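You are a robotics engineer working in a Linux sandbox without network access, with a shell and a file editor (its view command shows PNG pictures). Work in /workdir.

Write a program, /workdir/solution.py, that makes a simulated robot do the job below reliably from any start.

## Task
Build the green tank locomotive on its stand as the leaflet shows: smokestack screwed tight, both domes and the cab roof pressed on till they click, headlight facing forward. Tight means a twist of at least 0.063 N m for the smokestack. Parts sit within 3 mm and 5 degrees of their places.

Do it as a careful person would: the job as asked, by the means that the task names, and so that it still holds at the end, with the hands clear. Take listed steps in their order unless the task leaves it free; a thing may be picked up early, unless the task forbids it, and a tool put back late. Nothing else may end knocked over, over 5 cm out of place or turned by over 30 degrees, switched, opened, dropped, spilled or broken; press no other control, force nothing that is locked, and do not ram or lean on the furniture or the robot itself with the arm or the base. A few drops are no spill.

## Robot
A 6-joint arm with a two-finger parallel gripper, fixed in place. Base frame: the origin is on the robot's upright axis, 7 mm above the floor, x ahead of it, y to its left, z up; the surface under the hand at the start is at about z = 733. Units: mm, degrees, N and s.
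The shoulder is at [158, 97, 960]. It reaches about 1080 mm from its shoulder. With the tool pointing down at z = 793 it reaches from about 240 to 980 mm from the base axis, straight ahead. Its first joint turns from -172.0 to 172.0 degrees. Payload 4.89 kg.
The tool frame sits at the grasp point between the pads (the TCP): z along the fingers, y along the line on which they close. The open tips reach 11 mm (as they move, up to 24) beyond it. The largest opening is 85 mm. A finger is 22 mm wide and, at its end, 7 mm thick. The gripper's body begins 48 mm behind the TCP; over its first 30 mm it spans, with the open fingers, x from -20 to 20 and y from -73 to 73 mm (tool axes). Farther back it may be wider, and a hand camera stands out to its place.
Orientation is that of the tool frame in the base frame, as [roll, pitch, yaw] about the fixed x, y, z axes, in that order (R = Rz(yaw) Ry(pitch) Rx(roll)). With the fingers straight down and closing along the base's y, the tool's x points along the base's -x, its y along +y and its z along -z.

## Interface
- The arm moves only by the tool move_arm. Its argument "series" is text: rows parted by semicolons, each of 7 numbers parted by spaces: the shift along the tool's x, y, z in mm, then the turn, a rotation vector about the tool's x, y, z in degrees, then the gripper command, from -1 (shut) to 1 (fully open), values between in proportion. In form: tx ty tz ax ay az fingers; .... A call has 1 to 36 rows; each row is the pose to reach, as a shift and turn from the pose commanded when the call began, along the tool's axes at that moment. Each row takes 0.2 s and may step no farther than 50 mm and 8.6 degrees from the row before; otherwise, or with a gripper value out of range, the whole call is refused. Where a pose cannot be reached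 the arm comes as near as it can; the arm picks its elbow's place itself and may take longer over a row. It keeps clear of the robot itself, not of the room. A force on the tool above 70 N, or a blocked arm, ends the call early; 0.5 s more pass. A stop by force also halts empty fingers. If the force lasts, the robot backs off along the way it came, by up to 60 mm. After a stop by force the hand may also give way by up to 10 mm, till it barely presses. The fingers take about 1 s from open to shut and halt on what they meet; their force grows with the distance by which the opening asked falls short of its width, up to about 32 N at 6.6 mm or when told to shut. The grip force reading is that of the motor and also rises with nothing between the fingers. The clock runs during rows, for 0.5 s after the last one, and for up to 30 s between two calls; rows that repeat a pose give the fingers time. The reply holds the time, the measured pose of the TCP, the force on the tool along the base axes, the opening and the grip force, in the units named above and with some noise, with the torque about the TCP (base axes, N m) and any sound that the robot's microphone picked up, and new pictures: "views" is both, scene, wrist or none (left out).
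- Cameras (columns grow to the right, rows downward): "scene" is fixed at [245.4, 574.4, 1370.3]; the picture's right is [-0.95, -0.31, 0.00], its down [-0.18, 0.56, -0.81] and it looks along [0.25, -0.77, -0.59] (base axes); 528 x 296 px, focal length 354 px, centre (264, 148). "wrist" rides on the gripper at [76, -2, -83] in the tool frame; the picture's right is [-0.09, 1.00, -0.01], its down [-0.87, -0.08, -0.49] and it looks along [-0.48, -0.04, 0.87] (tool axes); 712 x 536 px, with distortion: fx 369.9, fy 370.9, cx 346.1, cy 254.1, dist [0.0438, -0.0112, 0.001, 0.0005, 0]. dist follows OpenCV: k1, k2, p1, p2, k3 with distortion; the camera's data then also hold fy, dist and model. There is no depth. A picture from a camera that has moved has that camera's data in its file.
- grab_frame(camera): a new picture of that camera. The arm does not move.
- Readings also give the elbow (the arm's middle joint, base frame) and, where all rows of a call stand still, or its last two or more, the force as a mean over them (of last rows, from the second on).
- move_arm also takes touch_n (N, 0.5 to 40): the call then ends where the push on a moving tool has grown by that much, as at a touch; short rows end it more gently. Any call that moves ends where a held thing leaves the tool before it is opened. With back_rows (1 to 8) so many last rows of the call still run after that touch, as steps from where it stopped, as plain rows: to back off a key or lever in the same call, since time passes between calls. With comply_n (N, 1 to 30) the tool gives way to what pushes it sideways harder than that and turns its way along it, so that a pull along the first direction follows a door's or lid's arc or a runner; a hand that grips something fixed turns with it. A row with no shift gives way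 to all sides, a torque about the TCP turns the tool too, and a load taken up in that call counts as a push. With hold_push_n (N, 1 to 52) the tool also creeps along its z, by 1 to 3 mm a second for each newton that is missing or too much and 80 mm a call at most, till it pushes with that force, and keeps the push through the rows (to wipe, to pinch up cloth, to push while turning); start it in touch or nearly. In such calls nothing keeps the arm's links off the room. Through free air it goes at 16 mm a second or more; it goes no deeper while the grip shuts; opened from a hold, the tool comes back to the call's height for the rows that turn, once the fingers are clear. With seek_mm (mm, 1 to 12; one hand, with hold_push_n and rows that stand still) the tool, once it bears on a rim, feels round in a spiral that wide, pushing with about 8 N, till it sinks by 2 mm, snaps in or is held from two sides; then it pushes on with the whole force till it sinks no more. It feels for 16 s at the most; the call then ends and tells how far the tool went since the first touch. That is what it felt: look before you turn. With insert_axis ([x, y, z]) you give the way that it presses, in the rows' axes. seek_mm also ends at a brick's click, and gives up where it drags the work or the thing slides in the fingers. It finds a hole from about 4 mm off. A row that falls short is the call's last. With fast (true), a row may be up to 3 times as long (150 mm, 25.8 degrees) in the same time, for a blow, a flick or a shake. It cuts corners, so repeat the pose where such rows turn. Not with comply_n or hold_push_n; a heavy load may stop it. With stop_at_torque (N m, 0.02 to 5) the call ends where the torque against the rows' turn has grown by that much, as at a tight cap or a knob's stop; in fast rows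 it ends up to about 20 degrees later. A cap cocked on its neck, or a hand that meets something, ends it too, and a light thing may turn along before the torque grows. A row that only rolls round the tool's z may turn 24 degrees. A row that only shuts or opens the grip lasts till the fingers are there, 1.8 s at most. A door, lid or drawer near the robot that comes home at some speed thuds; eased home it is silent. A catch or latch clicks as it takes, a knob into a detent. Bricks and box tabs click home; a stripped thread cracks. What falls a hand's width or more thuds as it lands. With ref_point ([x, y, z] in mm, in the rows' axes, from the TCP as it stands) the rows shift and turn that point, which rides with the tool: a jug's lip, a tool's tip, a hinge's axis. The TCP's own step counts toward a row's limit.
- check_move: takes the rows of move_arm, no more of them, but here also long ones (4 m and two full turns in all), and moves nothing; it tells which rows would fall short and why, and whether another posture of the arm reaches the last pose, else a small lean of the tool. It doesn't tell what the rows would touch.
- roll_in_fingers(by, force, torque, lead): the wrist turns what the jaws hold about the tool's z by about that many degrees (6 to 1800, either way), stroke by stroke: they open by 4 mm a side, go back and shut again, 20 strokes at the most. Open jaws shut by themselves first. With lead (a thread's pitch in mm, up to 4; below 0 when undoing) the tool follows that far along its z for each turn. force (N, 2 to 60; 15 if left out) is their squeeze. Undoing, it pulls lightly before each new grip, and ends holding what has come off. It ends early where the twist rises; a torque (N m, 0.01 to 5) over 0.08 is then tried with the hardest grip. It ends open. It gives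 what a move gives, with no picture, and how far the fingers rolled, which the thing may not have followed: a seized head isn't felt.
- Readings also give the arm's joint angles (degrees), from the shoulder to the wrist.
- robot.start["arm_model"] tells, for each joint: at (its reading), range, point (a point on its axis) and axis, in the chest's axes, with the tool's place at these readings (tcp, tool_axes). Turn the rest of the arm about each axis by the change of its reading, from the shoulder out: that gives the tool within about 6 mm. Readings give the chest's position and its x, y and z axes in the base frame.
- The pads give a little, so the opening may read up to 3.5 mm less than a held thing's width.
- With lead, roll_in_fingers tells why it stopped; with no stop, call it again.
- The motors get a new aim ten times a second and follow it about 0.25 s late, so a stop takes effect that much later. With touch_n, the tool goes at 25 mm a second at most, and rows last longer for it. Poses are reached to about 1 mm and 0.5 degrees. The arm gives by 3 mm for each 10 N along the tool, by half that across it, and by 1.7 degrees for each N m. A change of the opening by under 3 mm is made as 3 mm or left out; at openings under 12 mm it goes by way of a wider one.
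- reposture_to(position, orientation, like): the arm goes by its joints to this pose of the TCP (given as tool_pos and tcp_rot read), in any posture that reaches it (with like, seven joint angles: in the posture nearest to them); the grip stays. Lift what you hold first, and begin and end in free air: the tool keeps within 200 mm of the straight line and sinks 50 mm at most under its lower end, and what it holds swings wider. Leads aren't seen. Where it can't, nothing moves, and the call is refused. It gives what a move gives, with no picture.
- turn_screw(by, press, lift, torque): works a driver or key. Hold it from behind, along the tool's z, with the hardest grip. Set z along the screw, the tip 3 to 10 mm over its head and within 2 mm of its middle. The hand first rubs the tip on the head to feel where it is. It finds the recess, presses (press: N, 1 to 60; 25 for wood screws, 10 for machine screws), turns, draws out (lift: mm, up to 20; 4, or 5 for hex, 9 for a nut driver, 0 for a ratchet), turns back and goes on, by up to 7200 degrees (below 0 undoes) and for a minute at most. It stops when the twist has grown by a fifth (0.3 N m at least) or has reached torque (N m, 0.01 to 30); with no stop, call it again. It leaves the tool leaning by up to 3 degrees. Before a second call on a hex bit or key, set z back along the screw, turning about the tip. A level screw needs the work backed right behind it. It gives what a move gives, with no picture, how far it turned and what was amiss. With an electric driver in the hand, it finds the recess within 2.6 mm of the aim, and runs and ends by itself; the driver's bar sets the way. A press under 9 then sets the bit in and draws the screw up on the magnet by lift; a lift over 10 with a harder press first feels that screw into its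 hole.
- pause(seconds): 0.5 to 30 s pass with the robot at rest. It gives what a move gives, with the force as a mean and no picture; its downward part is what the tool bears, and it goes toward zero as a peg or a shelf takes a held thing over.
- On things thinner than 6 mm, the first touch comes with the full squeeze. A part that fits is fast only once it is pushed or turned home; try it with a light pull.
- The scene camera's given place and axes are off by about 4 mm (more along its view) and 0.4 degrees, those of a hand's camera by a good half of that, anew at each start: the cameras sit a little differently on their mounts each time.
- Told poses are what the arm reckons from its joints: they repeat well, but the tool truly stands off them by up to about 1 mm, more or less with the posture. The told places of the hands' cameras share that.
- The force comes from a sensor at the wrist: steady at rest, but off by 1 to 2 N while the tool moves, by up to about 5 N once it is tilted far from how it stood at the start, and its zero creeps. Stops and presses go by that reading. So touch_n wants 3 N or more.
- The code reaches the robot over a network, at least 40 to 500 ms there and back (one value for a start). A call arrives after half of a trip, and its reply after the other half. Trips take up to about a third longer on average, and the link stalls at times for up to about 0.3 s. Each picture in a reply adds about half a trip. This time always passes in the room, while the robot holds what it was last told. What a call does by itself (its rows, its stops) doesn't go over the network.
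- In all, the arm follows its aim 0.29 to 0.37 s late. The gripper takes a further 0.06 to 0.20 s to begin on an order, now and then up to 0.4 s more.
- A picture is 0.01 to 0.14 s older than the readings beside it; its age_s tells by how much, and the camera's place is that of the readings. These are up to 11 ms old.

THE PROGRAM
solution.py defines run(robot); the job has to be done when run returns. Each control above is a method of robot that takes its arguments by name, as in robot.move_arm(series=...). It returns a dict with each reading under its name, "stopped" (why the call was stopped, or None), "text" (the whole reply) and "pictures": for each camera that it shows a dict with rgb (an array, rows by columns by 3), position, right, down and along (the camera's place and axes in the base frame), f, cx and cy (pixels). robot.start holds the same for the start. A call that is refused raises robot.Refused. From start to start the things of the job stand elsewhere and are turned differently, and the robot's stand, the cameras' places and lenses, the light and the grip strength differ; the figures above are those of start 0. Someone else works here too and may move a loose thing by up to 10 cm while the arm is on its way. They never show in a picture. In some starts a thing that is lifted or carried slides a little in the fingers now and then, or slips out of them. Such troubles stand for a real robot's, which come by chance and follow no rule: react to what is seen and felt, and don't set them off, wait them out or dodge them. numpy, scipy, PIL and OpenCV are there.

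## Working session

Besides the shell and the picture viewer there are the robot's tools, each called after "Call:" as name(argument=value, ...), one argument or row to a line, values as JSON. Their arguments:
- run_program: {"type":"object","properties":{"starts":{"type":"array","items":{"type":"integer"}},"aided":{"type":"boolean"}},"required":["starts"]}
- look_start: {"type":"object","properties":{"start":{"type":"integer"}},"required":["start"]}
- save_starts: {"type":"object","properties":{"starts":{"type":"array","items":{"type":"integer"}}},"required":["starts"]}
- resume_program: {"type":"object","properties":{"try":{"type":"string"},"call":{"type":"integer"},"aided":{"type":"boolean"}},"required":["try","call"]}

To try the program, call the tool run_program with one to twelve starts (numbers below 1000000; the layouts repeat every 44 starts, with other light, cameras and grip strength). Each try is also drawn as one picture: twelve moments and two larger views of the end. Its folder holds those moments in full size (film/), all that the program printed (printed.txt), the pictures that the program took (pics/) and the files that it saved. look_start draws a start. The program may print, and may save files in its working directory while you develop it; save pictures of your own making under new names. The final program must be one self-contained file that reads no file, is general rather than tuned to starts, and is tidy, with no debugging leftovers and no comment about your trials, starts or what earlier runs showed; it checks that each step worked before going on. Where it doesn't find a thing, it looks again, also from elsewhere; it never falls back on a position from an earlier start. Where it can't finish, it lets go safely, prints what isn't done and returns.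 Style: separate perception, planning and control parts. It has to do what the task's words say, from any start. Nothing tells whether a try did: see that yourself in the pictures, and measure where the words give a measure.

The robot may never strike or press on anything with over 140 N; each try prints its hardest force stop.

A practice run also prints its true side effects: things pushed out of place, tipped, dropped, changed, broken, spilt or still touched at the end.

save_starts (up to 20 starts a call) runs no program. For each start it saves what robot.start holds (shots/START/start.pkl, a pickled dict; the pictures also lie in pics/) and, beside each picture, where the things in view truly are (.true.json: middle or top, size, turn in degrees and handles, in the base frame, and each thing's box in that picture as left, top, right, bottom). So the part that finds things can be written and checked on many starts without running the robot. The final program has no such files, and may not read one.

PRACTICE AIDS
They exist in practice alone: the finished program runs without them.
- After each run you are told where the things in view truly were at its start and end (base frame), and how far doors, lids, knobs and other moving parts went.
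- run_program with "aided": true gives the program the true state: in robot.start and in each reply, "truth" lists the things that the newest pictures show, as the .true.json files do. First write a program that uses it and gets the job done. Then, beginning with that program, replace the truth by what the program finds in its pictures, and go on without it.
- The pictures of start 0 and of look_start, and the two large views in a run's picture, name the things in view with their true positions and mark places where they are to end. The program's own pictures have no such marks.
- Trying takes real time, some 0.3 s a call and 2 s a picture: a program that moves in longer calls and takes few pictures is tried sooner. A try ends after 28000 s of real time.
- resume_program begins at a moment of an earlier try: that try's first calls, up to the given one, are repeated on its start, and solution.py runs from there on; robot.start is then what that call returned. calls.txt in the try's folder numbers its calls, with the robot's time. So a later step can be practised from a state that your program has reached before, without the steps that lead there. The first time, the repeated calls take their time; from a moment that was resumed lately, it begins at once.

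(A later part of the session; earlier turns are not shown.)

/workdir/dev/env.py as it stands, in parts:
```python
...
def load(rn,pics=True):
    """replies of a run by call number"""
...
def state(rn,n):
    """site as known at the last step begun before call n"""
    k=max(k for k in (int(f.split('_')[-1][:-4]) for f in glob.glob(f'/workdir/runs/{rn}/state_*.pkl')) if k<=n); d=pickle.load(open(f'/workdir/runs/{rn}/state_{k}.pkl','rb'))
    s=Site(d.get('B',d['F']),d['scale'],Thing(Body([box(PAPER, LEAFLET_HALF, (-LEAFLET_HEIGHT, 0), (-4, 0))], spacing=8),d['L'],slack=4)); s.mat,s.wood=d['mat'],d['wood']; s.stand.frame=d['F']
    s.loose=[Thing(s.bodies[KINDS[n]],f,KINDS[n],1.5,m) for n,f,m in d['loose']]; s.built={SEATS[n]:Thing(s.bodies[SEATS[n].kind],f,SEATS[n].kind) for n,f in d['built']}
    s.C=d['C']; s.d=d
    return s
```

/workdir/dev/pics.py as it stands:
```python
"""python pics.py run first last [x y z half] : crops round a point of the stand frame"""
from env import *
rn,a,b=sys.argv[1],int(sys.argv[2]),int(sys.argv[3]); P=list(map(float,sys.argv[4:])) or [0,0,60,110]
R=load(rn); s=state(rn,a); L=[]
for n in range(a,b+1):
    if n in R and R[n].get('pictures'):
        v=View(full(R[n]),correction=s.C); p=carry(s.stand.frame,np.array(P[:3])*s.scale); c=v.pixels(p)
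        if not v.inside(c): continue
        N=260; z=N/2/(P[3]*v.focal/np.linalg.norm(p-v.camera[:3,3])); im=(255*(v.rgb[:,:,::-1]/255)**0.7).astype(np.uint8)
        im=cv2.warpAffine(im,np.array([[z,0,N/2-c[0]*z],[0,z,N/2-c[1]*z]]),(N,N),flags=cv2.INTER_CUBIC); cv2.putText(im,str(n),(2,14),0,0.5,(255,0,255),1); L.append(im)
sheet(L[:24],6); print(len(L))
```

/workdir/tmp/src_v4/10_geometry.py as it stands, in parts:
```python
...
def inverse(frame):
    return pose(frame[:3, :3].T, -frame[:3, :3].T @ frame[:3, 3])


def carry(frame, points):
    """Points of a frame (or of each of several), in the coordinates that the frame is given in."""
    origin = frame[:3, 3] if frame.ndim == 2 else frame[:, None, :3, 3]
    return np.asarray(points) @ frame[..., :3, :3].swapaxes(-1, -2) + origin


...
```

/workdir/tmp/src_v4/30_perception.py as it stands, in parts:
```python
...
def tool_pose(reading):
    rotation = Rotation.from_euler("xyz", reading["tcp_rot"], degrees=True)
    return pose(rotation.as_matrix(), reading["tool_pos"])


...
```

Call:
run_program(
  starts=[44,45,46,47,48,49,50,51,52,53,54,86],
)

```text
start 44: the program ran to its end; ended at 1273 s after 458 calls; force stops 0; side effects: none; picture: runs/048_start44/film.png
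truly, at the start (base frame, mm): red driving wheelset middle [489.0, 183.0, 756.0], turned 171.0 degrees; red driving wheelset middle [652.0, -55.0, 756.0], turned -15.0 degrees; red driving wheelset middle [468.0, 82.0, 756.0], turned -68.0 degrees; can motor middle [525.0, 19.0, 759.0], turned 88.0 degrees; cylinder block middle [375.0, -106.0, 752.0], turned 138.0 degrees; running board middle [445.0, -119.0, 753.0], turned 79.0 degrees; side tank middle [417.0, 25.0, 755.0], turned -50.0 degrees; side tank middle [599.0, 148.0, 755.0], turned 180.0 degrees; green boiler middle [650.0, -169.0, 764.0], turned 64.0 degrees; green cab middle [538.0, -404.0, 764.0], turned 7.0 degrees; coal bunker middle [344.0, -321.0, 755.0], turned 145.0 degrees; cab roof middle [469.0, -344.0, 749.0], turned 134.0 degrees; brass steam dome middle [422.0, -496.0, 751.0], turned -131.0 degrees; locomotive frame stand middle [553.0, -152.0, 771.0], turned -102.0 degrees; tank locomotive kit board middle [505.0, -142.0, 740.0], turned -102.0 degrees
truly, at the end (base frame, mm): red driving wheelset middle [555.0, -148.0, 773.0], turned 78.0 degrees; red driving wheelset middle [546.0, -182.0, 773.0], turned -102.0 degrees; red driving wheelset middle [561.0, -114.0, 773.0], turned -102.0 degrees; cylinder block middle [568.0, -84.0, 778.0], turned 78.0 degrees; running board middle [553.0, -152.0, 788.0], turned -102.0 degrees; side tank middle [530.0, -149.0, 806.0], turned -103.0 degrees; side tank middle [575.0, -159.0, 806.0], turned 78.0 degrees; green boiler middle [558.0, -127.0, 815.0], turned -102.0 degrees; green cab middle [541.0, -206.0, 815.0], turned 78.0 degrees; coal bunker middle [535.0, -235.0, 805.0], turned -102.0 degrees; red headlight middle [570.0, -73.0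, 836.0], turned -103.0 degrees; cab roof middle [541.0, -206.0, 840.0], turned 78.0 degrees; smokestack middle [566.0, -91.0, 841.0], turned 69.0 degrees; green sand dome middle [558.0, -125.0, 837.0], turned 79.0 degrees; brass steam dome middle [551.0, -159.0, 839.0], turned -98.0 degrees; locomotive frame stand middle [553.0, -152.0, 771.0], turned -102.0 degrees
The locomotive is built.

start 45: the program ran to its end; ended at 1277 s after 464 calls; force stops 0; side effects: none; picture: runs/048_start45/film.png
truly, at the start (base frame, mm): red driving wheelset middle [789.0, -359.0, 752.0], turned -136.0 degrees; red driving wheelset middle [785.0, -136.0, 756.0], turned 122.0 degrees; red driving wheelset middle [771.0, -6.0, 756.0], turned 122.0 degrees; can motor middle [532.0, -230.0, 760.0], turned -79.0 degrees; cylinder block middle [605.0, -82.0, 747.0], turned 76.0 degrees; running board middle [450.0, -403.0, 753.0], turned -133.0 degrees; side tank middle [880.0, -90.0, 756.0], turned -168.0 degrees; side tank middle [797.0, -43.0, 756.0], turned 177.0 degrees; green boiler middle [495.0, -523.0, 765.0], turned -46.0 degrees; green cab middle [298.0, -497.0, 762.0], turned 131.0 degrees; coal bunker middle [398.0, -644.0, 755.0], turned 25.0 degrees; red headlight middle [571.0, -465.0, 749.0], turned 29.0 degrees; cab roof middle [414.0, -564.0, 750.0], turned -106.0 degrees; smokestack middle [777.0, -256.0, 749.0], turned 19.0 degrees; green sand dome middle [709.0, -188.0, 750.0], turned -22.0 degrees; brass steam dome middle [516.0, -675.0, 752.0], turned -111.0 degrees
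truly, at the end (base frame, mm): red driving wheelset middle [651.0, -381.0, 774.0], turned -126.0 degrees; red driving wheelset middle [692.0, -323.0, 774.0], turned 54.0 degrees; red driving wheelset middle [671.0, -352.0, 774.0], turned 54.0 degrees; cylinder block middle [711.0, -298.0, 779.0], turned 54.0 degrees; running board middle [670.0, -355.0, 789.0], turned -126.0 degrees; side tank middle [650.0, -342.0, 807.0], turned -128.0 degrees; side tank middle [687.0, -370.0, 807.0], turned -125.0 degrees; green boiler middle [685.0, -335.0, 816.0], turned -126.0 degrees; green cab middle [636.0, -401.0, 816.0], turned -126.0 degrees; coal bunker middle [618.0, -424.0, 807.0], turned -127.0 degrees; red headlight middle [718.0, -288.0, 838.0], turned -126.0 degrees; cab roof middle [636.0, -401.0, 842.0], turned -127.0 degrees; smokestack middle [707.0, -304.0, 843.0], turned -114.0 degrees; green sand dome middle [686.0, -333.0, 839.0], turned -36.0 degrees; brass steam dome middle [665.0, -362.0, 841.0], turned -109.0 degrees; locomotive frame stand middle [669.0, -355.0, 771.0], turned -126.0 degrees
The locomotive is built.

start 46: the program ran to its end; ended at 1308 s after 474 calls; force stops 0; side effects: none; picture: runs/048_start46/film.png
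truly, at the start (base frame, mm): red driving wheelset middle [507.0, -285.0, 772.0], turned -121.0 degrees; red driving wheelset middle [778.0, -72.0, 772.0], turned 146.0 degrees; red driving wheelset middle [730.0, -138.0, 772.0], turned -10.0 degrees; can motor middle [691.0, -77.0, 776.0], turned -88.0 degrees; cylinder block middle [626.0, -170.0, 768.0], turned 156.0 degrees; running board middle [552.0, -350.0, 769.0], turned 39.0 degrees; side tank middle [582.0, -237.0, 772.0], turned 6.0 degrees; side tank middle [731.0, -418.0, 772.0], turned 21.0 degrees; green boiler middle [618.0, -548.0, 781.0], turned 48.0 degrees; green cab middle [486.0, -660.0, 781.0], turned -35.0 degrees; coal bunker middle [449.0, -325.0, 771.0], turned 155.0 degrees; cab roof middle [391.0, -568.0, 766.0], turned 142.0 degrees; smokestack middle [544.0, -208.0, 766.0], turned 123.0 degrees; green sand dome middle [447.0, -581.0, 766.0], turned 22.0 degrees; brass steam dome middle [447.0, -509.0, 768.0], turned -178.0 degrees; tank locomotive kit board middle [590.0, -381.0, 756.0], turned -133.0 degrees
truly, at the end (base frame, mm): red driving wheelset middle [654.0, -387.0, 790.0], turned -133.0 degrees; red driving wheelset middle [630.0, -414.0, 790.0], turned 47.0 degrees; red driving wheelset middle [605.0, -439.0, 790.0], turned -133.0 degrees; cylinder block middle [675.0, -364.0, 795.0], turned 47.0 degrees; running board middle [627.0, -416.0, 805.0], turned -133.0 degrees; side tank middle [642.0, -434.0, 824.0], turned 48.0 degrees; side tank middle [608.0, -401.0, 824.0], turned 46.0 degrees; green boiler middle [644.0, -397.0, 833.0], turned -134.0 degrees; green cab middle [588.0, -458.0, 833.0], turned 47.0 degrees; coal bunker middle [567.0, -480.0, 823.0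], turned -133.0 degrees; red headlight middle [684.0, -356.0, 855.0], turned -134.0 degrees; cab roof middle [588.0, -458.0, 859.0], turned -133.0 degrees; smokestack middle [671.0, -369.0, 860.0], turned 146.0 degrees; green sand dome middle [646.0, -395.0, 856.0], turned 82.0 degrees; brass steam dome middle [621.0, -421.0, 858.0], turned -176.0 degrees; locomotive frame stand middle [627.0, -416.0, 788.0], turned -133.0 degrees
The locomotive is built.

start 47: the program ran to its end; ended at 1275 s after 467 calls; force stops 0; side effects: none; picture: runs/048_start47/film.png
truly, at the start (base frame, mm): red driving wheelset middle [694.0, 18.0, 752.0], turned 159.0 degrees; red driving wheelset middle [633.0, 64.0, 752.0], turned 118.0 degrees; red driving wheelset middle [599.0, -12.0, 752.0], turned 166.0 degrees; can motor middle [586.0, -85.0, 755.0], turned 94.0 degrees; cylinder block middle [761.0, -64.0, 748.0], turned 73.0 degrees; running board middle [500.0, -265.0, 749.0], turned 64.0 degrees; side tank middle [374.0, -289.0, 752.0], turned -152.0 degrees; side tank middle [456.0, -128.0, 748.0], turned -82.0 degrees; green boiler middle [565.0, -458.0, 761.0], turned 51.0 degrees; green cab middle [669.0, -322.0, 761.0], turned 7.0 degrees; coal bunker middle [375.0, -650.0, 743.0], turned 82.0 degrees; cab roof middle [391.0, -483.0, 746.0], turned 1.0 degrees; green sand dome middle [514.0, -93.0, 746.0], turned 83.0 degrees; brass steam dome middle [396.0, -203.0, 739.0], turned -134.0 degrees
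truly, at the end (base frame, mm): red driving wheelset middle [608.0, -271.0, 769.0], turned 54.0 degrees; red driving wheelset middle [589.0, -299.0, 769.0], turned 55.0 degrees; red driving wheelset middle [569.0, -326.0, 769.0], turned 54.0 degrees; cylinder block middle [625.0, -247.0, 774.0], turned 54.0 degrees; running board middle [586.0, -302.0, 783.0], turned -126.0 degrees; side tank middle [568.0, -290.0, 800.0], turned -127.0 degrees; side tank middle [603.0, -316.0, 800.0], turned -125.0 degrees; green boiler middle [600.0, -282.0, 809.0], turned -127.0 degrees; green cab middle [555.0, -344.0, 809.0], turned 54.0 degrees; coal bunker middle [539.0, -368.0, 800.0], turned -125.0 degrees; red headlight middle [633.0, -239.0, 830.0], turned -127.0 degrees; cab roof middle [555.0, -344.0, 833.0], turned 54.0 degrees; smokestack middle [622.0, -253.0, 834.0], turned 117.0 degrees; green sand dome middle [602.0, -280.0, 830.0], turned 71.0 degrees; brass steam dome middle [581.0, -307.0, 832.0], turned -75.0 degrees; locomotive frame stand middle [587.0, -302.0, 767.0], turned -126.0 degrees
The locomotive is built.

start 48: the program ran to its end; ended at 1224 s after 448 calls; force stops 0; side effects: none; picture: runs/048_start48/film.png
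truly, at the start (base frame, mm): red driving wheelset middle [774.0, -347.0, 761.0], turned 136.0 degrees; red driving wheelset middle [811.0, -200.0, 761.0], turned 27.0 degrees; red driving wheelset middle [698.0, -246.0, 761.0], turned 161.0 degrees; can motor middle [556.0, -231.0, 764.0], turned 46.0 degrees; cylinder block middle [417.0, -330.0, 753.0], turned 76.0 degrees; running board middle [691.0, -128.0, 758.0], turned -19.0 degrees; side tank middle [608.0, -297.0, 760.0], turned 163.0 degrees; side tank middle [582.0, -194.0, 760.0], turned 6.0 degrees; green boiler middle [444.0, -482.0, 769.0], turned -107.0 degrees; green cab middle [360.0, -451.0, 769.0], turned 168.0 degrees; coal bunker middle [345.0, -633.0, 760.0], turned -177.0 degrees; cab roof middle [289.0, -537.0, 755.0], turned 143.0 degrees; smokestack middle [530.0, -351.0, 755.0], turned 157.0 degrees; brass steam dome middle [630.0, -491.0, 757.0], turned -76.0 degrees
truly, at the end (base frame, mm): red driving wheelset middle [604.0, -411.0, 777.0], turned 50.0 degrees; red driving wheelset middle [561.0, -462.0, 777.0], turned 50.0 degrees; red driving wheelset middle [583.0, -436.0, 777.0], turned -130.0 degrees; cylinder block middle [622.0, -388.0, 782.0], turned 50.0 degrees; running board middle [580.0, -439.0, 791.0], turned -131.0 degrees; side tank middle [562.0, -426.0, 809.0], turned -131.0 degrees; side tank middle [595.0, -455.0, 809.0], turned 50.0 degrees; green boiler middle [595.0, -421.0, 817.0], turned -131.0 degrees; green cab middle [545.0, -480.0, 817.0], turned -131.0 degrees; coal bunker middle [527.0, -501.0, 808.0], turned 50.0 degrees; red headlight middle [630.0, -380.0, 838.0], turned -131.0 degrees; cab roof middle [545.0, -480.0, 841.0], turned -131.0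 degrees; smokestack middle [618.0, -393.0, 842.0], turned 102.0 degrees; green sand dome middle [597.0, -419.0, 838.0], turned -179.0 degrees; brass steam dome middle [575.0, -444.0, 840.0], turned -31.0 degrees; locomotive frame stand middle [580.0, -439.0, 775.0], turned -130.0 degrees
The locomotive is built.

start 49: the program ran to its end; ended at 1271 s after 470 calls; force stops 0; side effects: none; picture: runs/048_start49/film.png
truly, at the start (base frame, mm): red driving wheelset middle [373.0, -88.0, 748.0], turned 145.0 degrees; red driving wheelset middle [509.0, 52.0, 757.0], turned -39.0 degrees; red driving wheelset middle [556.0, -111.0, 757.0], turned -118.0 degrees; can motor middle [477.0, 0.0, 760.0], turned -82.0 degrees; cylinder block middle [646.0, 6.0, 753.0], turned 61.0 degrees; running board middle [412.0, -206.0, 754.0], turned -97.0 degrees; side tank middle [639.0, -199.0, 756.0], turned 26.0 degrees; side tank middle [591.0, -48.0, 756.0], turned -13.0 degrees; green boiler middle [361.0, -458.0, 765.0], turned -94.0 degrees; green cab middle [179.0, -412.0, 757.0], turned 153.0 degrees; coal bunker middle [250.0, -584.0, 747.0], turned 54.0 degrees; red headlight middle [437.0, -574.0, 750.0], turned 126.0 degrees; cab roof middle [235.0, -470.0, 751.0], turned -51.0 degrees; smokestack middle [296.0, -277.0, 751.0], turned 132.0 degrees; green sand dome middle [608.0, -311.0, 742.0], turned 177.0 degrees; locomotive frame stand middle [509.0, -266.0, 771.0], turned -120.0 degrees
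truly, at the end (base frame, mm): red driving wheelset middle [528.0, -234.0, 773.0], turned 59.0 degrees; red driving wheelset middle [495.0, -293.0, 773.0], turned -121.0 degrees; red driving wheelset middle [512.0, -264.0, 773.0], turned -120.0 degrees; cylinder block middle [544.0, -210.0, 778.0], turned 59.0 degrees; running board middle [510.0, -267.0, 787.0], turned -121.0 degrees; side tank middle [528.0, -279.0, 804.0], turned -120.0 degrees; side tank middle [490.0, -257.0, 804.0], turned -121.0 degrees; green boiler middle [522.0, -246.0, 813.0], turned -121.0 degrees; green cab middle [483.0, -312.0, 813.0], turned -121.0 degrees; coal bunker middle [469.0, -336.0, 804.0], turned -120.0 degrees; red headlight middle [549.0, -200.0, 833.0], turned -121.0 degrees; cab roof middle [483.0, -312.0, 837.0], turned 59.0 degrees; smokestack middle [540.0, -215.0, 838.0], turned 132.0 degrees; green sand dome middle [523.0, -244.0, 834.0], turned -123.0 degrees; brass steam dome middle [506.0, -272.0, 836.0], turned 73.0 degrees; locomotive frame stand middle [510.0, -267.0, 771.0], turned -121.0 degrees
The locomotive is built.

start 50: the program ran to its end; ended at 1239 s after 445 calls; force stops 0; side effects: none; picture: runs/048_start50/film.png
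truly, at the start (base frame, mm): red driving wheelset middle [740.0, -241.0, 767.0], turned -52.0 degrees; red driving wheelset middle [589.0, -211.0, 767.0], turned 169.0 degrees; red driving wheelset middle [694.0, -339.0, 767.0], turned -83.0 degrees; can motor middle [675.0, -225.0, 770.0], turned 30.0 degrees; cylinder block middle [348.0, -739.0, 763.0], turned 130.0 degrees; running board middle [432.0, -453.0, 764.0], turned 39.0 degrees; side tank middle [620.0, -513.0, 766.0], turned 12.0 degrees; side tank middle [840.0, -293.0, 766.0], turned -33.0 degrees; green boiler middle [212.0, -533.0, 770.0], turned -127.0 degrees; green cab middle [431.0, -734.0, 775.0], turned -64.0 degrees; coal bunker middle [353.0, -435.0, 766.0], turned -42.0 degrees; cab roof middle [312.0, -662.0, 761.0], turned 165.0 degrees; smokestack middle [478.0, -307.0, 761.0], turned 166.0 degrees; green sand dome middle [441.0, -666.0, 761.0], turned 44.0 degrees; brass steam dome middle [260.0, -660.0, 762.0], turned -96.0 degrees; tank locomotive kit board middle [518.0, -449.0, 752.0], turned -133.0 degrees
truly, at the end (base frame, mm): red driving wheelset middle [556.0, -478.0, 783.0], turned -133.0 degrees; red driving wheelset middle [533.0, -503.0, 783.0], turned -133.0 degrees; red driving wheelset middle [578.0, -454.0, 783.0], turned -132.0 degrees; cylinder block middle [599.0, -432.0, 788.0], turned 47.0 degrees; running board middle [553.0, -481.0, 797.0], turned -133.0 degrees; side tank middle [568.0, -497.0, 815.0], turned 49.0 degrees; side tank middle [536.0, -467.0, 815.0], turned -134.0 degrees; green boiler middle [569.0, -463.0, 824.0], turned -133.0 degrees; green cab middle [517.0, -520.0, 824.0], turned -133.0 degrees; coal bunker middle [498.0, -540.0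, 814.0], turned 47.0 degrees; red headlight middle [606.0, -424.0, 844.0], turned -133.0 degrees; cab roof middle [517.0, -520.0, 847.0], turned -132.0 degrees; smokestack middle [594.0, -437.0, 848.0], turned -87.0 degrees; green sand dome middle [571.0, -461.0, 845.0], turned 50.0 degrees; brass steam dome middle [548.0, -485.0, 847.0], turned -70.0 degrees; locomotive frame stand middle [553.0, -481.0, 781.0], turned -133.0 degrees
The locomotive is built.

start 51: the program ran to its end; ended at 1136 s after 441 calls; force stops 0; side effects: none; picture: runs/048_start51/film.png
truly, at the start (base frame, mm): red driving wheelset middle [748.0, -88.0, 755.0], turned -63.0 degrees; red driving wheelset middle [805.0, -236.0, 751.0], turned 57.0 degrees; red driving wheelset middle [638.0, -189.0, 755.0], turned 137.0 degrees; can motor middle [769.0, -265.0, 759.0], turned -148.0 degrees; cylinder block middle [790.0, -16.0, 751.0], turned 150.0 degrees; running board middle [617.0, -19.0, 752.0], turned 30.0 degrees; side tank middle [594.0, -222.0, 755.0], turned -78.0 degrees; side tank middle [850.0, -150.0, 755.0], turned 70.0 degrees; green boiler middle [646.0, -457.0, 764.0], turned 65.0 degrees; green cab middle [462.0, -251.0, 764.0], turned 9.0 degrees; coal bunker middle [421.0, -332.0, 754.0], turned 118.0 degrees; red headlight middle [576.0, -588.0, 748.0], turned 177.0 degrees; cab roof middle [457.0, -636.0, 746.0], turned -32.0 degrees; smokestack middle [490.0, -579.0, 749.0], turned -23.0 degrees; green sand dome middle [496.0, -515.0, 749.0], turned 66.0 degrees; brass steam dome middle [510.0, -470.0, 751.0], turned 43.0 degrees
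truly, at the end (base frame, mm): red driving wheelset middle [656.0, -290.0, 772.0], turned -122.0 degrees; red driving wheelset middle [638.0, -319.0, 772.0], turned 58.0 degrees; red driving wheelset middle [675.0, -261.0, 772.0], turned 58.0 degrees; cylinder block middle [691.0, -236.0, 777.0], turned 58.0 degrees; running board middle [654.0, -293.0, 787.0], turned -122.0 degrees; side tank middle [672.0, -306.0, 804.0], turned -121.0 degrees; side tank middle [633.0, -283.0, 804.0], turned 58.0 degrees; green boiler middle [667.0, -272.0, 813.0], turned -123.0 degrees; green cab middle [625.0, -339.0, 813.0], turned 58.0 degrees; coal bunker middle [610.0, -364.0, 804.0], turned -122.0 degrees; red headlight middle [697.0, -226.0, 834.0], turned -123.0 degrees; cab roof middle [625.0, -339.0, 838.0], turned 57.0 degrees; smokestack middle [687.0, -241.0, 839.0], turned -145.0 degrees; green sand dome middle [668.0, -270.0, 835.0], turned 82.0 degrees; brass steam dome middle [649.0, -299.0, 837.0], turned 50.0 degrees; locomotive frame stand middle [654.0, -293.0, 770.0], turned -122.0 degrees
The locomotive is built.

start 52: the program ran to its end; ended at 1339 s after 457 calls; force stops 0; side effects: none; picture: runs/048_start52/film.png
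truly, at the start (base frame, mm): red driving wheelset middle [558.0, -490.0, 763.0], turned 102.0 degrees; red driving wheelset middle [512.0, -124.0, 767.0], turned -140.0 degrees; red driving wheelset middle [695.0, -221.0, 772.0], turned -32.0 degrees; can motor middle [412.0, -511.0, 775.0], turned -88.0 degrees; cylinder block middle [451.0, -163.0, 763.0], turned 167.0 degrees; running board middle [328.0, -361.0, 769.0], turned -128.0 degrees; side tank middle [475.0, -226.0, 771.0], turned 127.0 degrees; side tank middle [771.0, -305.0, 771.0], turned -9.0 degrees; green boiler middle [273.0, -585.0, 780.0], turned -70.0 degrees; green cab middle [212.0, -490.0, 780.0], turned 155.0 degrees; coal bunker middle [131.0, -419.0, 771.0], turned -32.0 degrees; cab roof middle [131.0, -620.0, 765.0], turned 60.0 degrees; smokestack middle [254.0, -261.0, 757.0], turned -76.0 degrees; green sand dome middle [422.0, -241.0, 765.0], turned -145.0 degrees; brass steam dome middle [229.0, -335.0, 767.0], turned -10.0 degrees; tank locomotive leaflet middle [501.0, -683.0, 883.0], turned -142.0 degrees
truly, at the end (base frame, mm): red driving wheelset middle [458.0, -405.0, 788.0], turned 32.0 degrees; red driving wheelset middle [429.0, -422.0, 788.0], turned -149.0 degrees; red driving wheelset middle [400.0, -441.0, 788.0], turned -148.0 degrees; cylinder block middle [483.0, -389.0, 793.0], turned -149.0 degrees; running board middle [425.0, -425.0, 802.0], turned -149.0 degrees; side tank middle [413.0, -407.0, 820.0], turned -150.0 degrees; side tank middle [436.0, -444.0, 820.0], turned 33.0 degrees; green boiler middle [446.0, -412.0, 829.0], turned -149.0 degrees; green cab middle [380.0, -453.0, 829.0], turned -148.0 degrees; coal bunker middle [355.0,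 -467.0, 819.0], turned 31.0 degrees; red headlight middle [493.0, -385.0, 849.0], turned -149.0 degrees; cab roof middle [380.0, -453.0, 853.0], turned 32.0 degrees; smokestack middle [477.0, -394.0, 854.0], turned 105.0 degrees; green sand dome middle [448.0, -411.0, 850.0], turned -154.0 degrees; brass steam dome middle [419.0, -428.0, 852.0], turned -11.0 degrees; locomotive frame stand middle [426.0, -425.0, 786.0], turned -148.0 degrees
The locomotive is built.

start 53: the program ran to its end; ended at 1424 s after 525 calls; force stops 0; side effects: none; picture: runs/048_start53/film.png
truly, at the start (base frame, mm): red driving wheelset middle [536.0, -173.0, 763.0], turned 8.0 degrees; red driving wheelset middle [800.0, -126.0, 763.0], turned 134.0 degrees; red driving wheelset middle [669.0, -211.0, 763.0], turned 139.0 degrees; can motor middle [853.0, -94.0, 766.0], turned -46.0 degrees; cylinder block middle [787.0, -66.0, 759.0], turned -7.0 degrees; running board middle [531.0, -301.0, 760.0], turned 53.0 degrees; side tank middle [406.0, -337.0, 762.0], turned 75.0 degrees; side tank middle [658.0, -454.0, 762.0], turned -31.0 degrees; green boiler middle [435.0, -476.0, 771.0], turned -3.0 degrees; green cab middle [371.0, -614.0, 771.0], turned -153.0 degrees; coal bunker middle [626.0, -529.0, 753.0], turned 142.0 degrees; red headlight middle [456.0, -301.0, 756.0], turned -59.0 degrees; cab roof middle [379.0, -532.0, 756.0], turned -118.0 degrees; smokestack middle [576.0, -151.0, 756.0], turned -174.0 degrees; green sand dome middle [314.0, -454.0, 756.0], turned -104.0 degrees; brass steam dome middle [431.0, -355.0, 758.0], turned 132.0 degrees
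truly, at the end (base frame, mm): red driving wheelset middle [618.0, -358.0, 779.0], turned 49.0 degrees; red driving wheelset middle [596.0, -384.0, 779.0], turned 48.0 degrees; red driving wheelset middle [640.0, -333.0, 779.0], turned 48.0 degrees; cylinder block middle [661.0, -311.0, 784.0], turned -131.0 degrees; running board middle [616.0, -361.0, 794.0], turned -132.0 degrees; side tank middle [597.0, -348.0, 811.0], turned 49.0 degrees; side tank middle [631.0, -377.0, 811.0], turned -130.0 degrees; green boiler middle [631.0, -343.0, 820.0], turned -132.0 degrees; green cab middle [580.0, -402.0, 820.0], turned -131.0 degrees; coal bunker middle [560.0, -423.0, 811.0], turned 48.0 degrees; red headlight middle [668.0, -302.0, 841.0], turned -132.0 degrees; cab roof middle [580.0, -402.0, 845.0], turned -132.0 degrees; smokestack middle [656.0, -316.0, 846.0], turned -99.0 degrees; green sand dome middle [633.0, -341.0, 842.0], turned -84.0 degrees; brass steam dome middle [610.0, -367.0, 844.0], turned 145.0 degrees; locomotive frame stand middle [616.0, -361.0, 777.0], turned -132.0 degrees
The locomotive is built.

start 54: the program ran to its end; ended at 1496 s after 554 calls; force stops 0; side effects: none; picture: runs/048_start54/film.png
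truly, at the start (base frame, mm): red driving wheelset middle [455.0, -242.0, 761.0], turned -10.0 degrees; red driving wheelset middle [304.0, -322.0, 757.0], turned -141.0 degrees; red driving wheelset middle [604.0, -171.0, 761.0], turned -77.0 degrees; can motor middle [315.0, -635.0, 764.0], turned 113.0 degrees; cylinder block middle [234.0, -607.0, 757.0], turned -147.0 degrees; running board middle [356.0, -428.0, 758.0], turned -128.0 degrees; side tank middle [516.0, -269.0, 760.0], turned -170.0 degrees; side tank middle [652.0, -308.0, 760.0], turned -118.0 degrees; green boiler middle [65.0, -614.0, 770.0], turned -94.0 degrees; green cab middle [163.0, -737.0, 770.0], turned -128.0 degrees; coal bunker middle [470.0, -573.0, 760.0], turned -48.0 degrees; red headlight middle [227.0, -412.0, 754.0], turned 104.0 degrees; cab roof middle [137.0, -548.0, 754.0], turned 42.0 degrees; smokestack middle [352.0, -318.0, 755.0], turned 17.0 degrees; green sand dome middle [302.0, -585.0, 754.0], turned -117.0 degrees; brass steam dome middle [252.0, -514.0, 756.0], turned -44.0 degrees
truly, at the end (base frame, mm): red driving wheelset middle [399.0, -526.0, 778.0], turned 43.0 degrees; red driving wheelset middle [451.0, -477.0, 778.0], turned -137.0 degrees; red driving wheelset middle [424.0, -502.0, 778.0], turned -137.0 degrees; cylinder block middle [474.0, -456.0, 784.0], turned -137.0 degrees; running board middle [422.0, -504.0, 793.0], turned -137.0 degrees; side tank middle [437.0, -522.0, 812.0], turned -136.0 degrees; side tank middle [404.0, -489.0, 812.0], turned -138.0 degrees; green boiler middle [440.0, -486.0, 821.0], turned -138.0 degrees; green cab middle [380.0, -543.0, 821.0], turned -137.0 degrees; coal bunker middle [359.0, -564.0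, 811.0], turned -136.0 degrees; red headlight middle [482.0, -448.0, 843.0], turned -137.0 degrees; cab roof middle [380.0, -543.0, 847.0], turned 43.0 degrees; smokestack middle [468.0, -461.0, 848.0], turned 171.0 degrees; green sand dome middle [442.0, -485.0, 844.0], turned -107.0 degrees; brass steam dome middle [415.0, -509.0, 846.0], turned -41.0 degrees; locomotive frame stand middle [422.0, -504.0, 776.0], turned -137.0 degrees
The locomotive is built.

start 86: the program ran to its end; ended at 1379 s after 497 calls; force stops 0; side effects: none; picture: runs/048_start86/film.png
truly, at the start (base frame, mm): red driving wheelset middle [551.0, -137.0, 771.0], turned 175.0 degrees; red driving wheelset middle [731.0, -156.0, 771.0], turned -26.0 degrees; red driving wheelset middle [586.0, -170.0, 771.0], turned 139.0 degrees; can motor middle [268.0, -281.0, 765.0], turned 166.0 degrees; cylinder block middle [183.0, -486.0, 767.0], turned -51.0 degrees; running board middle [385.0, -295.0, 768.0], turned -108.0 degrees; side tank middle [489.0, -159.0, 770.0], turned -52.0 degrees; side tank middle [753.0, -295.0, 754.0], turned -124.0 degrees; green boiler middle [361.0, -556.0, 779.0], turned -180.0 degrees; green cab middle [121.0, -523.0, 779.0], turned 179.0 degrees; coal bunker middle [634.0, -80.0, 770.0], turned 162.0 degrees; red headlight middle [307.0, -434.0, 764.0], turned -79.0 degrees; locomotive frame stand middle [468.0, -379.0, 785.0], turned -140.0 degrees; tank locomotive kit board middle [438.0, -344.0, 756.0], turned -140.0 degrees; tank locomotive leaflet middle [604.0, -602.0, 882.0], turned -138.0 degrees
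truly, at the end (base frame, mm): red driving wheelset middle [445.0, -399.0, 787.0], turned -140.0 degrees; red driving wheelset middle [496.0, -356.0, 787.0], turned -140.0 degrees; red driving wheelset middle [470.0, -378.0, 787.0], turned 40.0 degrees; cylinder block middle [518.0, -336.0, 792.0], turned 40.0 degrees; running board middle [468.0, -380.0, 801.0], turned -140.0 degrees; side tank middle [452.0, -364.0, 818.0], turned 39.0 degrees; side tank middle [481.0, -398.0, 818.0], turned -139.0 degrees; green boiler middle [486.0, -364.0, 827.0], turned -140.0 degrees; green cab middle [427.0, -414.0, 827.0], turned -140.0 degrees; coal bunker middle [406.0, -432.0, 818.0], turned -140.0 degrees; red headlight middle [527.0, -330.0, 848.0], turned -140.0 degrees; cab roof middle [427.0, -414.0, 851.0], turned -140.0 degrees; smokestack middle [513.0, -341.0, 852.0], turned 71.0 degrees; green sand dome middle [488.0, -363.0, 848.0], turned 0.0 degrees; brass steam dome middle [462.0, -384.0, 850.0], turned 39.0 degrees; locomotive frame stand middle [468.0, -380.0, 785.0], turned -140.0 degrees
The locomotive is built.
```

```bash
cd /workdir; ls runs/048_start44 | grep -v state_; python dev/rep.py 048 | cut -c1-210 | head -70
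```

```text
calls.txt
film
film.png
log.txt
pics
printed.txt
rec.pkl
sheet0.jpg
sheet1.jpg
sheet2.jpg
solution.py
== 048_start44 calibrated 0.97 [-3.92 -0.62  5.32] 0.68 END 458 1243.7 MB 416 cpu 93.41
  running board 0@128 : SETBACK it no longer lies where it was
  smokestack 0@270 : regrasp | regrasp | rolled 480.0 | tw [36.2 20.8] | rolled T404.0 | tw T[35.2 10.4]
  headlight 0@426 : heading [(0.42, 168), (0.0, 28), (0.25, 61), (0.0, 12)]
== 048_start45 calibrated 0.99 [ 0.05  0.98 -0.61] 0.62 END 464 1381.04 MB 360 cpu 98.43
  right side tank 0@170 : low [0.2 0. 3.3] [-0.9 -1.1 -1. ]
  cab 0@215 : located 0.41 [-336.61  216.28   20.28] [-0.29 -0.06  0.95]
  coal bunker 0@235 : SUNK [ 0.2 -0.1  1.9] [0.58, 0.69, 0.7]
  smokestack 0@256 : regrasp | regrasp | rolled 480.0 | tw [41.6 22.2] | rolled 480.0 | tw [40.9 22.3] | rolled T242.0 | tw T[40.3 11.5]
  headlight 0@432 : heading [(0.44, 213), (0.19, 89), (0.31, 110), (0.03, 53)]
== 048_start46 calibrated 1.0 [-1.89  1.47 -4.94] 0.68 END 474 1359.43 MB 363 cpu 100.29
  rear wheelset 0@28 : SETBACK it no longer lies where it was
  coal bunker 0@249 : SUNK [0.1 0.1 2. ] [0.65, 0.74, 0.74]
  smokestack 0@269 : regrasp | regrasp | rolled 480.0 | tw [35.3 22.5] | rolled T427.0 | tw T[55.5  7.2]
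  headlight 0@442 : heading [(0.5, 238), (0.23, 106), (0.37, 129), (0.11, 69)]
== 048_start47 calibrated 0.94 [-0.89 -3.14 -1.28] 0.62 END 467 1329.96 MB 408 cpu 81.38
  found 18
  cab 0@214 : SUNK [ 0.2  3.7 -0.2] [0.38, 0.67, 0.67]
  smokestack 0@255 : regrasp | SETBACK the arm fell short of its aim (stopped in row 5: the held thing left the tool; the commanded pose is now the measured one)
  smokestack 1@284 : SLID [-4.1  2.5  0.8] [0.28, 0.34, 0.75] | low [ 0.3 -0.4 6.8] [-0.9 -0.1 1.8] [-0.5 0.1 1.8] [-0.1 0.2 1.7] [ 0.1 -0.5 1.6] | rolled 480.0 | tw [77.9 22.2] | rolled 480.0 | tw [77.9 22.3] 
  headlight 0@436 : heading [(0.45, 182), (0.18, 72), (0.3, 94), (0.0, 49)]
== 048_start48 calibrated 0.93 [-0.8   1.78 -1.63] 0.62 END 448 1353.17 MB 328 cpu 101.27
  smokestack 0@253 : regrasp | regrasp | rolled 480.0 | tw [76.6 22.5] | rolled 480.0 | tw [61.7 22.4] | rolled T73.0 | tw T[75.6 13.9]
  sand dome 0@335 : low [-0.5 -0.2 4. ] [ 0.5 -0.7 -1.8]
  headlight 0@417 : heading [(0.43, 165), (0.11, 54), (0.29, 80), (0.0, 27)]
== 048_start49 calibrated 0.93 [-1.63 -1.51 -2.14] 0.54 END 470 1350.87 MB 332 cpu 86.58
  left side tank 0@150 : low [0.2 0.7 3. ] [-0.5 0.3 3.6] [-0.2 -0.4 3.1] [0.5 0.5 3.6] [ 1. -0.1 3. ] [ 0.2 -0.1 3. ] [0.1 0.2 2.9] [ 0.1 0.8 -1.1]
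  cab 0@228 : located 0.38 [-317.41  228.25   14.37] [0.01 0.   1.  ] | low [-0.4 0.3 30.2] [ 0.8 -0.2 32.5] [-0.1 -0.6 32.3] [ 0.4 0.7 32.3] [-1.4 -0.1 0.4]
  smokestack 0@278 : regrasp | rolled 480.0 | tw [36.7 22.2] | rolled 480.0 | tw [36.8 21.9] | rolled T1.0 | tw T[36.5 20.4]
  sand dome 0@347 : SUNK [ 0.1  0.9 -0. ] [0.5, 0.65, 0.66]
  headlight 0@438 : heading [(0.37, 149), (0.08, 48), (0.22, 72), (0.0, 29)]
== 048_start50 calibrated 0.93 [-0.65 -1.52  1.99] 0.55 END 445 1285.54 MB 328 cpu 82.65
  smokestack 0@253 : regrasp | rolled 480.0 | tw [58.5 22.2] | rolled T405.0 | tw T[93.4 18. ]
  sand dome 0@312 : SUNK [0.1 0.8 0. ] [0.43, 0.6, 0.59] | seated sand dome 0.53 0.37 0.44 200.88 | seated sand dome 0.32 0.22 0.37 297.57 | REASSESS 0.37 0.03 [(0.43, array([ 1.1, 10.2]))] | seated sand dome 0
  headlight 0@414 : heading [(0.36, 170), (0.17, 81), (0.26, 98), (0.08, 55)]
== 048_start51 calibrated 0.96 [-3.92  0.38  2.35] 0.64 END 441 1238.09 MB 402 cpu 80.74
  front wheelset 0@68 : low [ 0.4 0. 15.1] [ 0. -0.1 16.1] [-0.2 0.2 16.4] [-0. -0.7 16.1] [ 0.1 -0.1 15.7] [ 0.3 -0.  2.2] [ 0.5 -0.5 1.9] [ 0.4 -0.7 2. ]
  smokestack 0@271 : regrasp | rolled 480.0 | tw [36.7 22.1] | rolled T354.0 | tw T[36.4 10. ]
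  headlight 0@410 : heading [(0.41, 153), (0.0, 21), (0.25, 55), (0.0, 4)]
== 048_start52 calibrated 0.94 [-0.26  2.29 -2.99] 0.64 END 457 1350.83 MB 347 cpu 72.42
  smokestack 0@252 : regrasp | rolled 480.0 | tw [63.4 22.5] | rolled 480.0 | tw [63.8 22.5] | rolled T157.0 | tw T[63.6  7.3]
  sand dome 0@319 : SUNK [0.1 1.1 0. ] [0.48, 0.66, 0.66]
  cab roof 0@380 : SETBACK it no longer lies where it was
  headlight 0@425 : heading [(0.51, 209), (0.27, 114), (0.38, 130), (0.14, 76)]
== 048_start53 calibrated 0.95 [0.77 1.31 2.29] 0.66 END 525 1466.07 MB 311 cpu 97.79
  running board 0@129 : low [-0.1 -0.2 17.3] [-0.2 0.4 17.1] [ 0.1 -0.6 17.3] [ 0. -0. 17.1] [-0.3 -0.1 17.1] [-0.5 -0.5 17.2] [-0.4 -0.6 17.1] [-1. -0.3 0.1]
  smokestack 0@270 : regrasp | rolled 480.0 | tw [21.7 22.2] | rolled T425.0 | tw T[21.2 13.6] | model [ 0.7  0.8 -0.1] 0.55 | seated left side tank 1.69 2.62 0.42 1145.81 | seated left side tank 2.13 2.14 0.34
  left side tank 0@337 : undo coal bunker | undo cab
  headlight 0@494 : heading [(0.47, 183), (0.24, 105), (0.33, 111), (0.05, 70)]
== 048_start54 calibrated 0.99 [-1.8   2.22 -4.99] 0.71 END 554 1567.75 MB 358 cpu 92.73
  cylinder block 0@88 : SETBACK it has shifted in the fingers
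  cylinder block 1@100 : SETBACK it no longer lies where it was
  motor 0@147 : low [-0. -0.2 10. ] [-0.1 0.3 10.4] [-0.1 0.  9.8] [ 0. -0.1 10. ] [ 0.1 -0.1 10.1] [ 0. -0.3 10.1] [-0.2 -0.2 10.1] [-0. -0.3 10.1] | low [-0.1 -0.5 10. ] [ 1.5 0.7 11.4] [-0.3 1.3 11.6] [-1.8 
  boiler 0@311 : SLID [-1.4  1.2  2.5] [0.39, 0.4, 0.66] | low [ 0.  0.1 12.6] [-0.7 -0.9 -0.2]
  smokestack 0@378 : regrasp | rolled 480.0 | tw [44.  22.3] | rolled T426.0 | tw T[43.4 10.9]
  headlight 0@522 : heading [(0.23, 41), (0.0, 1), (0.0, 1), (0.0, 1)]
== 048_start86 calibrated 0.93 [-0.1  -0.97 -4.34] 0.53 END 497 1454.54 MB 352 cpu 143.83
  found 15
  right side tank 0@190 : regrasp | regrasp
  smokestack 0@304 : regrasp | rolled 480.0 | tw [26.3 22.3] | rolled 480.0 | tw [26.3 22.6] | rolled T42.0 | tw T[25.9  4.5]
  headlight 0@466 : heading [(0.41, 179), (0.2, 93), (0.28, 110), (0.08, 73)]
```

View /workdir/runs/048_start54/film.png

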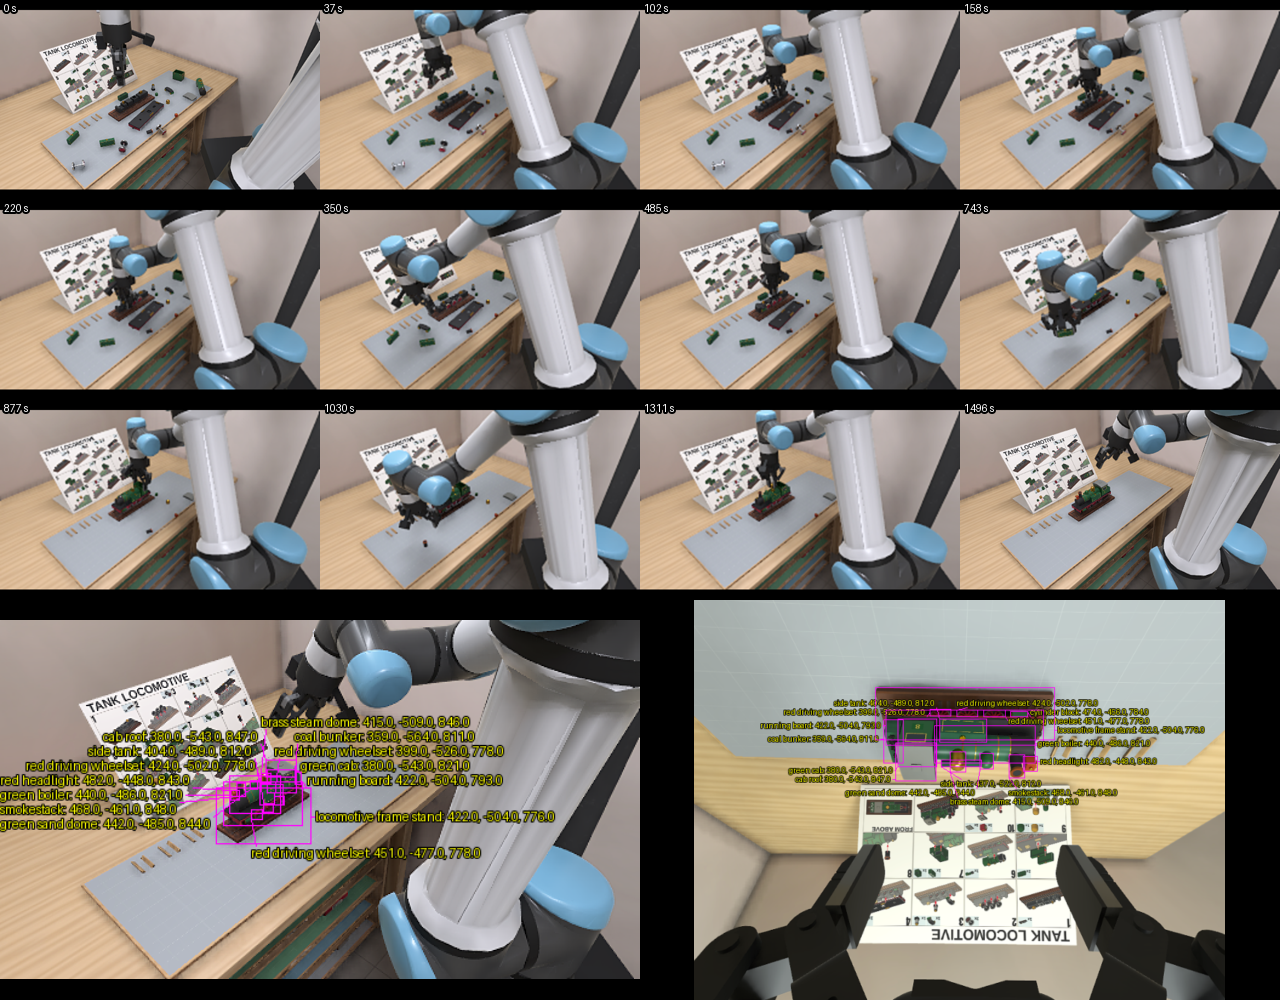

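```bash
cd /workdir; sed -n '/seated smokestack/,/^cab 0/p' runs/048_start53/log.txt | grep -v '^  hand' | head -32 | cut -c1-200; cd dev; python - <<'E'
from env import *
rn='048_start53'; R=load(rn); s=state(rn,300); B=s.stand.frame[:3,:3]
for n in range(305,326):
    r=R[n]
    if 'tool_pos' not in r or r['call']=='check_move': continue
    t=tool_pose(r)
    print(n,r['call'],r['time_s'],carry(inverse(s.stand.frame),t[:3,3]).round(1),round(r['tcp_rot'][2],1),r['width'],r['finger_force'],np.array(r['ft_force'])@B,r['ft_torque'][2],r.get('heard',''),(r['stopped'] or '')[:40])
E
python pics.py 048_start53 300 337 0 10 60 70
```

```text
  seated smokestack 0.42 1.36 0.74 767.01
  rolled None 480.0 [-0.24  0.11 -0.95] 
  twisted 15.1 21.7 [ 0.56 22.21] None [0.0, -0.08, 0.0] [-1.8 -2.3  5.5]
  rolled the twist at the wrist rose to the torque asked for 425.0 [ 0.36  0.21 -0.25] 
  twisted 15.1 21.2 [ 0.86 13.6 ] stopped in row 25: the torque grew by the amount asked; the commanded pose is now the measured one [0.1, -0.04, -0.03] [ 0.1 -0.2  0.8]
  model [ 0.71  0.85 -0.11] 0.55 12260.55
  model [ 0.87  1.04 -0.14] 0.56 12251.06
  model [-23.46 -25.    -0.48] 0.29 11174.19
  model [-16.98 -17.91  -0.56] 0.3 11479.7
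  model [ -9.81 -10.92   0.01] 0.34 11738.7
  model [ 0.83  1.09 -0.11] 0.56 12243.69
  model [ 0.89  1.02 -0.11] 0.56 12254.75
  model [13.04 15.06 -0.08] 0.31 12418.84
  model [22.8  26.5  -0.38] 0.31 12495.99
  seated left side tank 1.69 2.62 0.42 1145.81
  seated left side tank 2.13 2.14 0.34 1928.04
  REASSESS 0.34 0.35 [(0.71, array([5.1, 8.8])), (0.5, array([5.1, 9.3]))]
  seated right side tank 0.61 1.74 0.74 1010.12
  seated coal bunker 0.76 0.91 0.92 186.83
  seated smokestack 0.74 0.3 0.74 754.09
left side tank 0 call 337 954.6
 undo coal bunker
  grip 49.52 49.7 33.4 [ 0.4 -0.3  0.5] [0.27 0.37 0.03]
  set down 0.57
 undo cab
  grip 53.33 53.3 33.3 [ 0.4 -0.5  0.5] [-0.03 -0.3   0.33]
  set down 0.21
  former 0.66 0.66 [0.01 0.01]
 located 0.66 [-6.34 23.85 70.52] [ 0.14 -0.    0.99]
 plan 53.33 2.22 1.26 69.33 69.33 [-0.    0.   -1.    0.    7.   27.52]
  grip 53.33 53.3 32.5 [-0.1 -0.4  0.3] [-0.29  0.34  0.39]
  host [ 0.26  0.02  0.01  0.04 -0.03 -0.08] [   0.82 2115.5 ]
306 move_arm 809.9 [  3.4 -10.  168.4] 80.1 85.3 0.0 [ 0.33 -0.37  0.  ] -0.04  
308 move_arm 812.7 [ 60.5  -0.3 149.5] 75.1 28.3 0.0 [-0.14 -1.05  0.4 ] 0.0  
309 move_arm 813.9 [ 61.7  -0.5 139.9] 75.2 28.3 0.1 [-0.   0.   0.1] 0.0  
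310 move_arm 815.9 [ 61.7  -0.3 119.8] 75.1 28.3 0.1 [-0.3  -0.26  0.4 ] -0.01  
311 roll_in_fingers 855.2 [ 61.6  -0.2 119. ] 135.2 22.9 0.1 [-0.37 -0.19  0.1 ] -0.01  
312 move_arm 856.3 [ 62.1  -0.9 120. ] 135.2 22.9 0.1 [-0.38 -0.47  0.5 ] -0.01  
313 move_arm 858.3 [ 61.8  -0.9 120.1] 135.2 15.1 22.3 [-1.58 -0.33  0.2 ] -0.03  
314 move_arm 859.7 [ 61.9  -0.8 120.1] 135.2 15.1 21.9 [-1.31 -0.49  0.3 ] -0.02  
315 move_arm 867.6 [ 62.1  -1.  119.9] 113.0 15.1 21.7 [-2.92 -0.17  5.5 ] 0.0  
316 move_arm 869.8 [ 62.   -1.1 119.9] 112.9 22.9 0.0 [-0.07 -0.07 -0.2 ] -0.01  
317 move_arm 871.0 [ 62.2  -0.6 126. ] 112.6 22.9 0.1 [-0.23 -0.34  0.2 ] -0.01  
318 move_arm 873.1 [ 61.6  -0.7 120.2] 135.2 22.9 0.1 [-0.32 -0.55  0.2 ] -0.01  
319 roll_in_fingers 910.9 [ 62.1  -0.6 119.7] 99.4 22.9 0.1 [ 0.06 -0.22 -0.2 ] -0.01  the twist at the wrist rose to the torqu
320 move_arm 912.1 [ 62.1  -0.6 119.7] 99.4 22.9 0.0 [ 0.27 -0.16  0.1 ] -0.01  
321 move_arm 913.8 [ 61.4  -0.7 119.7] 99.4 15.1 21.0 [-0.79 -0.16  0.2 ] -0.01  
322 move_arm 915.3 [ 61.4  -0.7 119.7] 99.4 15.1 21.4 [-0.46 -0.54  0.3 ] 0.0  
323 move_arm 922.1 [ 61.7  -1.4 119.8] 85.8 15.1 21.2 [-0.08 -0.21  0.8 ] -0.03  stopped in row 25: the torque grew by th
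324 move_arm 923.8 [ 61.7  -1.4 119.8] 85.9 22.9 0.1 [ 0.26 -0.44 -0.1 ] -0.02  
325 move_arm 925.0 [ 61.4  -1.1 129. ] 85.9 23.1 0.0 [-0.24 -0.48  0.2 ] -0.02  
8
```

View /workdir/tmp/a.jpg

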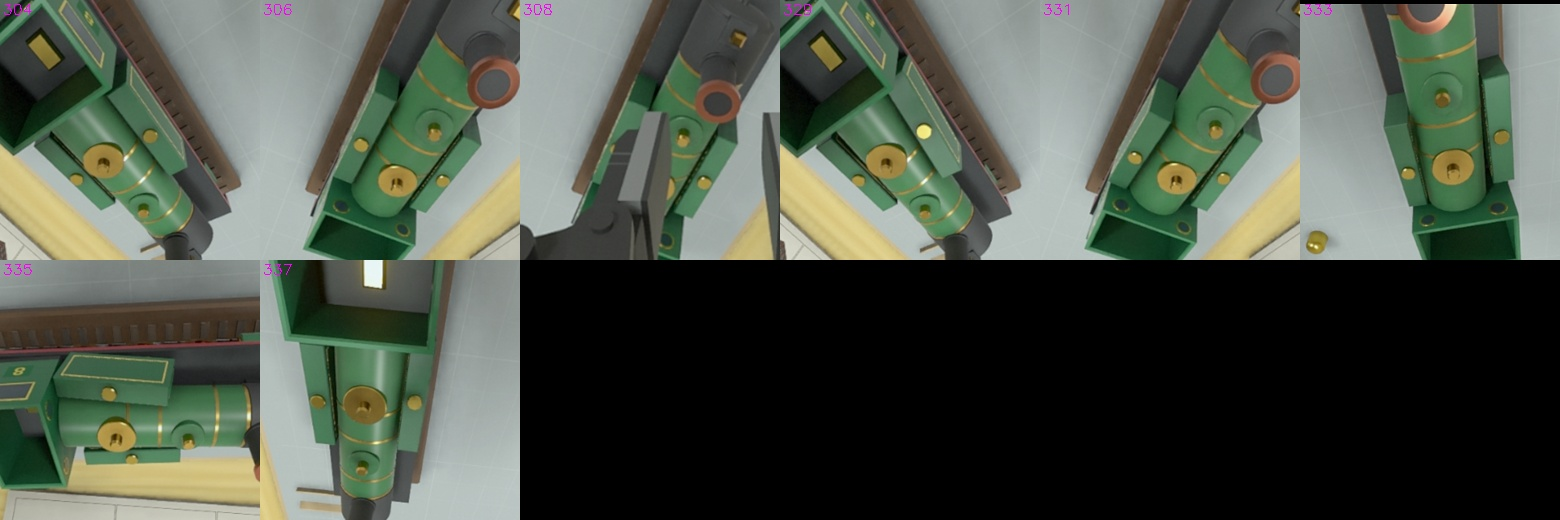

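```bash
cd /workdir; cat > solution.py <<'E'
def run(robot):
    for cam in ('scene','wrist'):
        r=robot.grab_frame(camera=cam)
        print(cam,[(o['name'][-6:],o['centre'],o['yaw'],o['tilt']) for o in r['truth'] if o['name'] in ('side tank','green boiler')])
E
```

```text
(no output)
```

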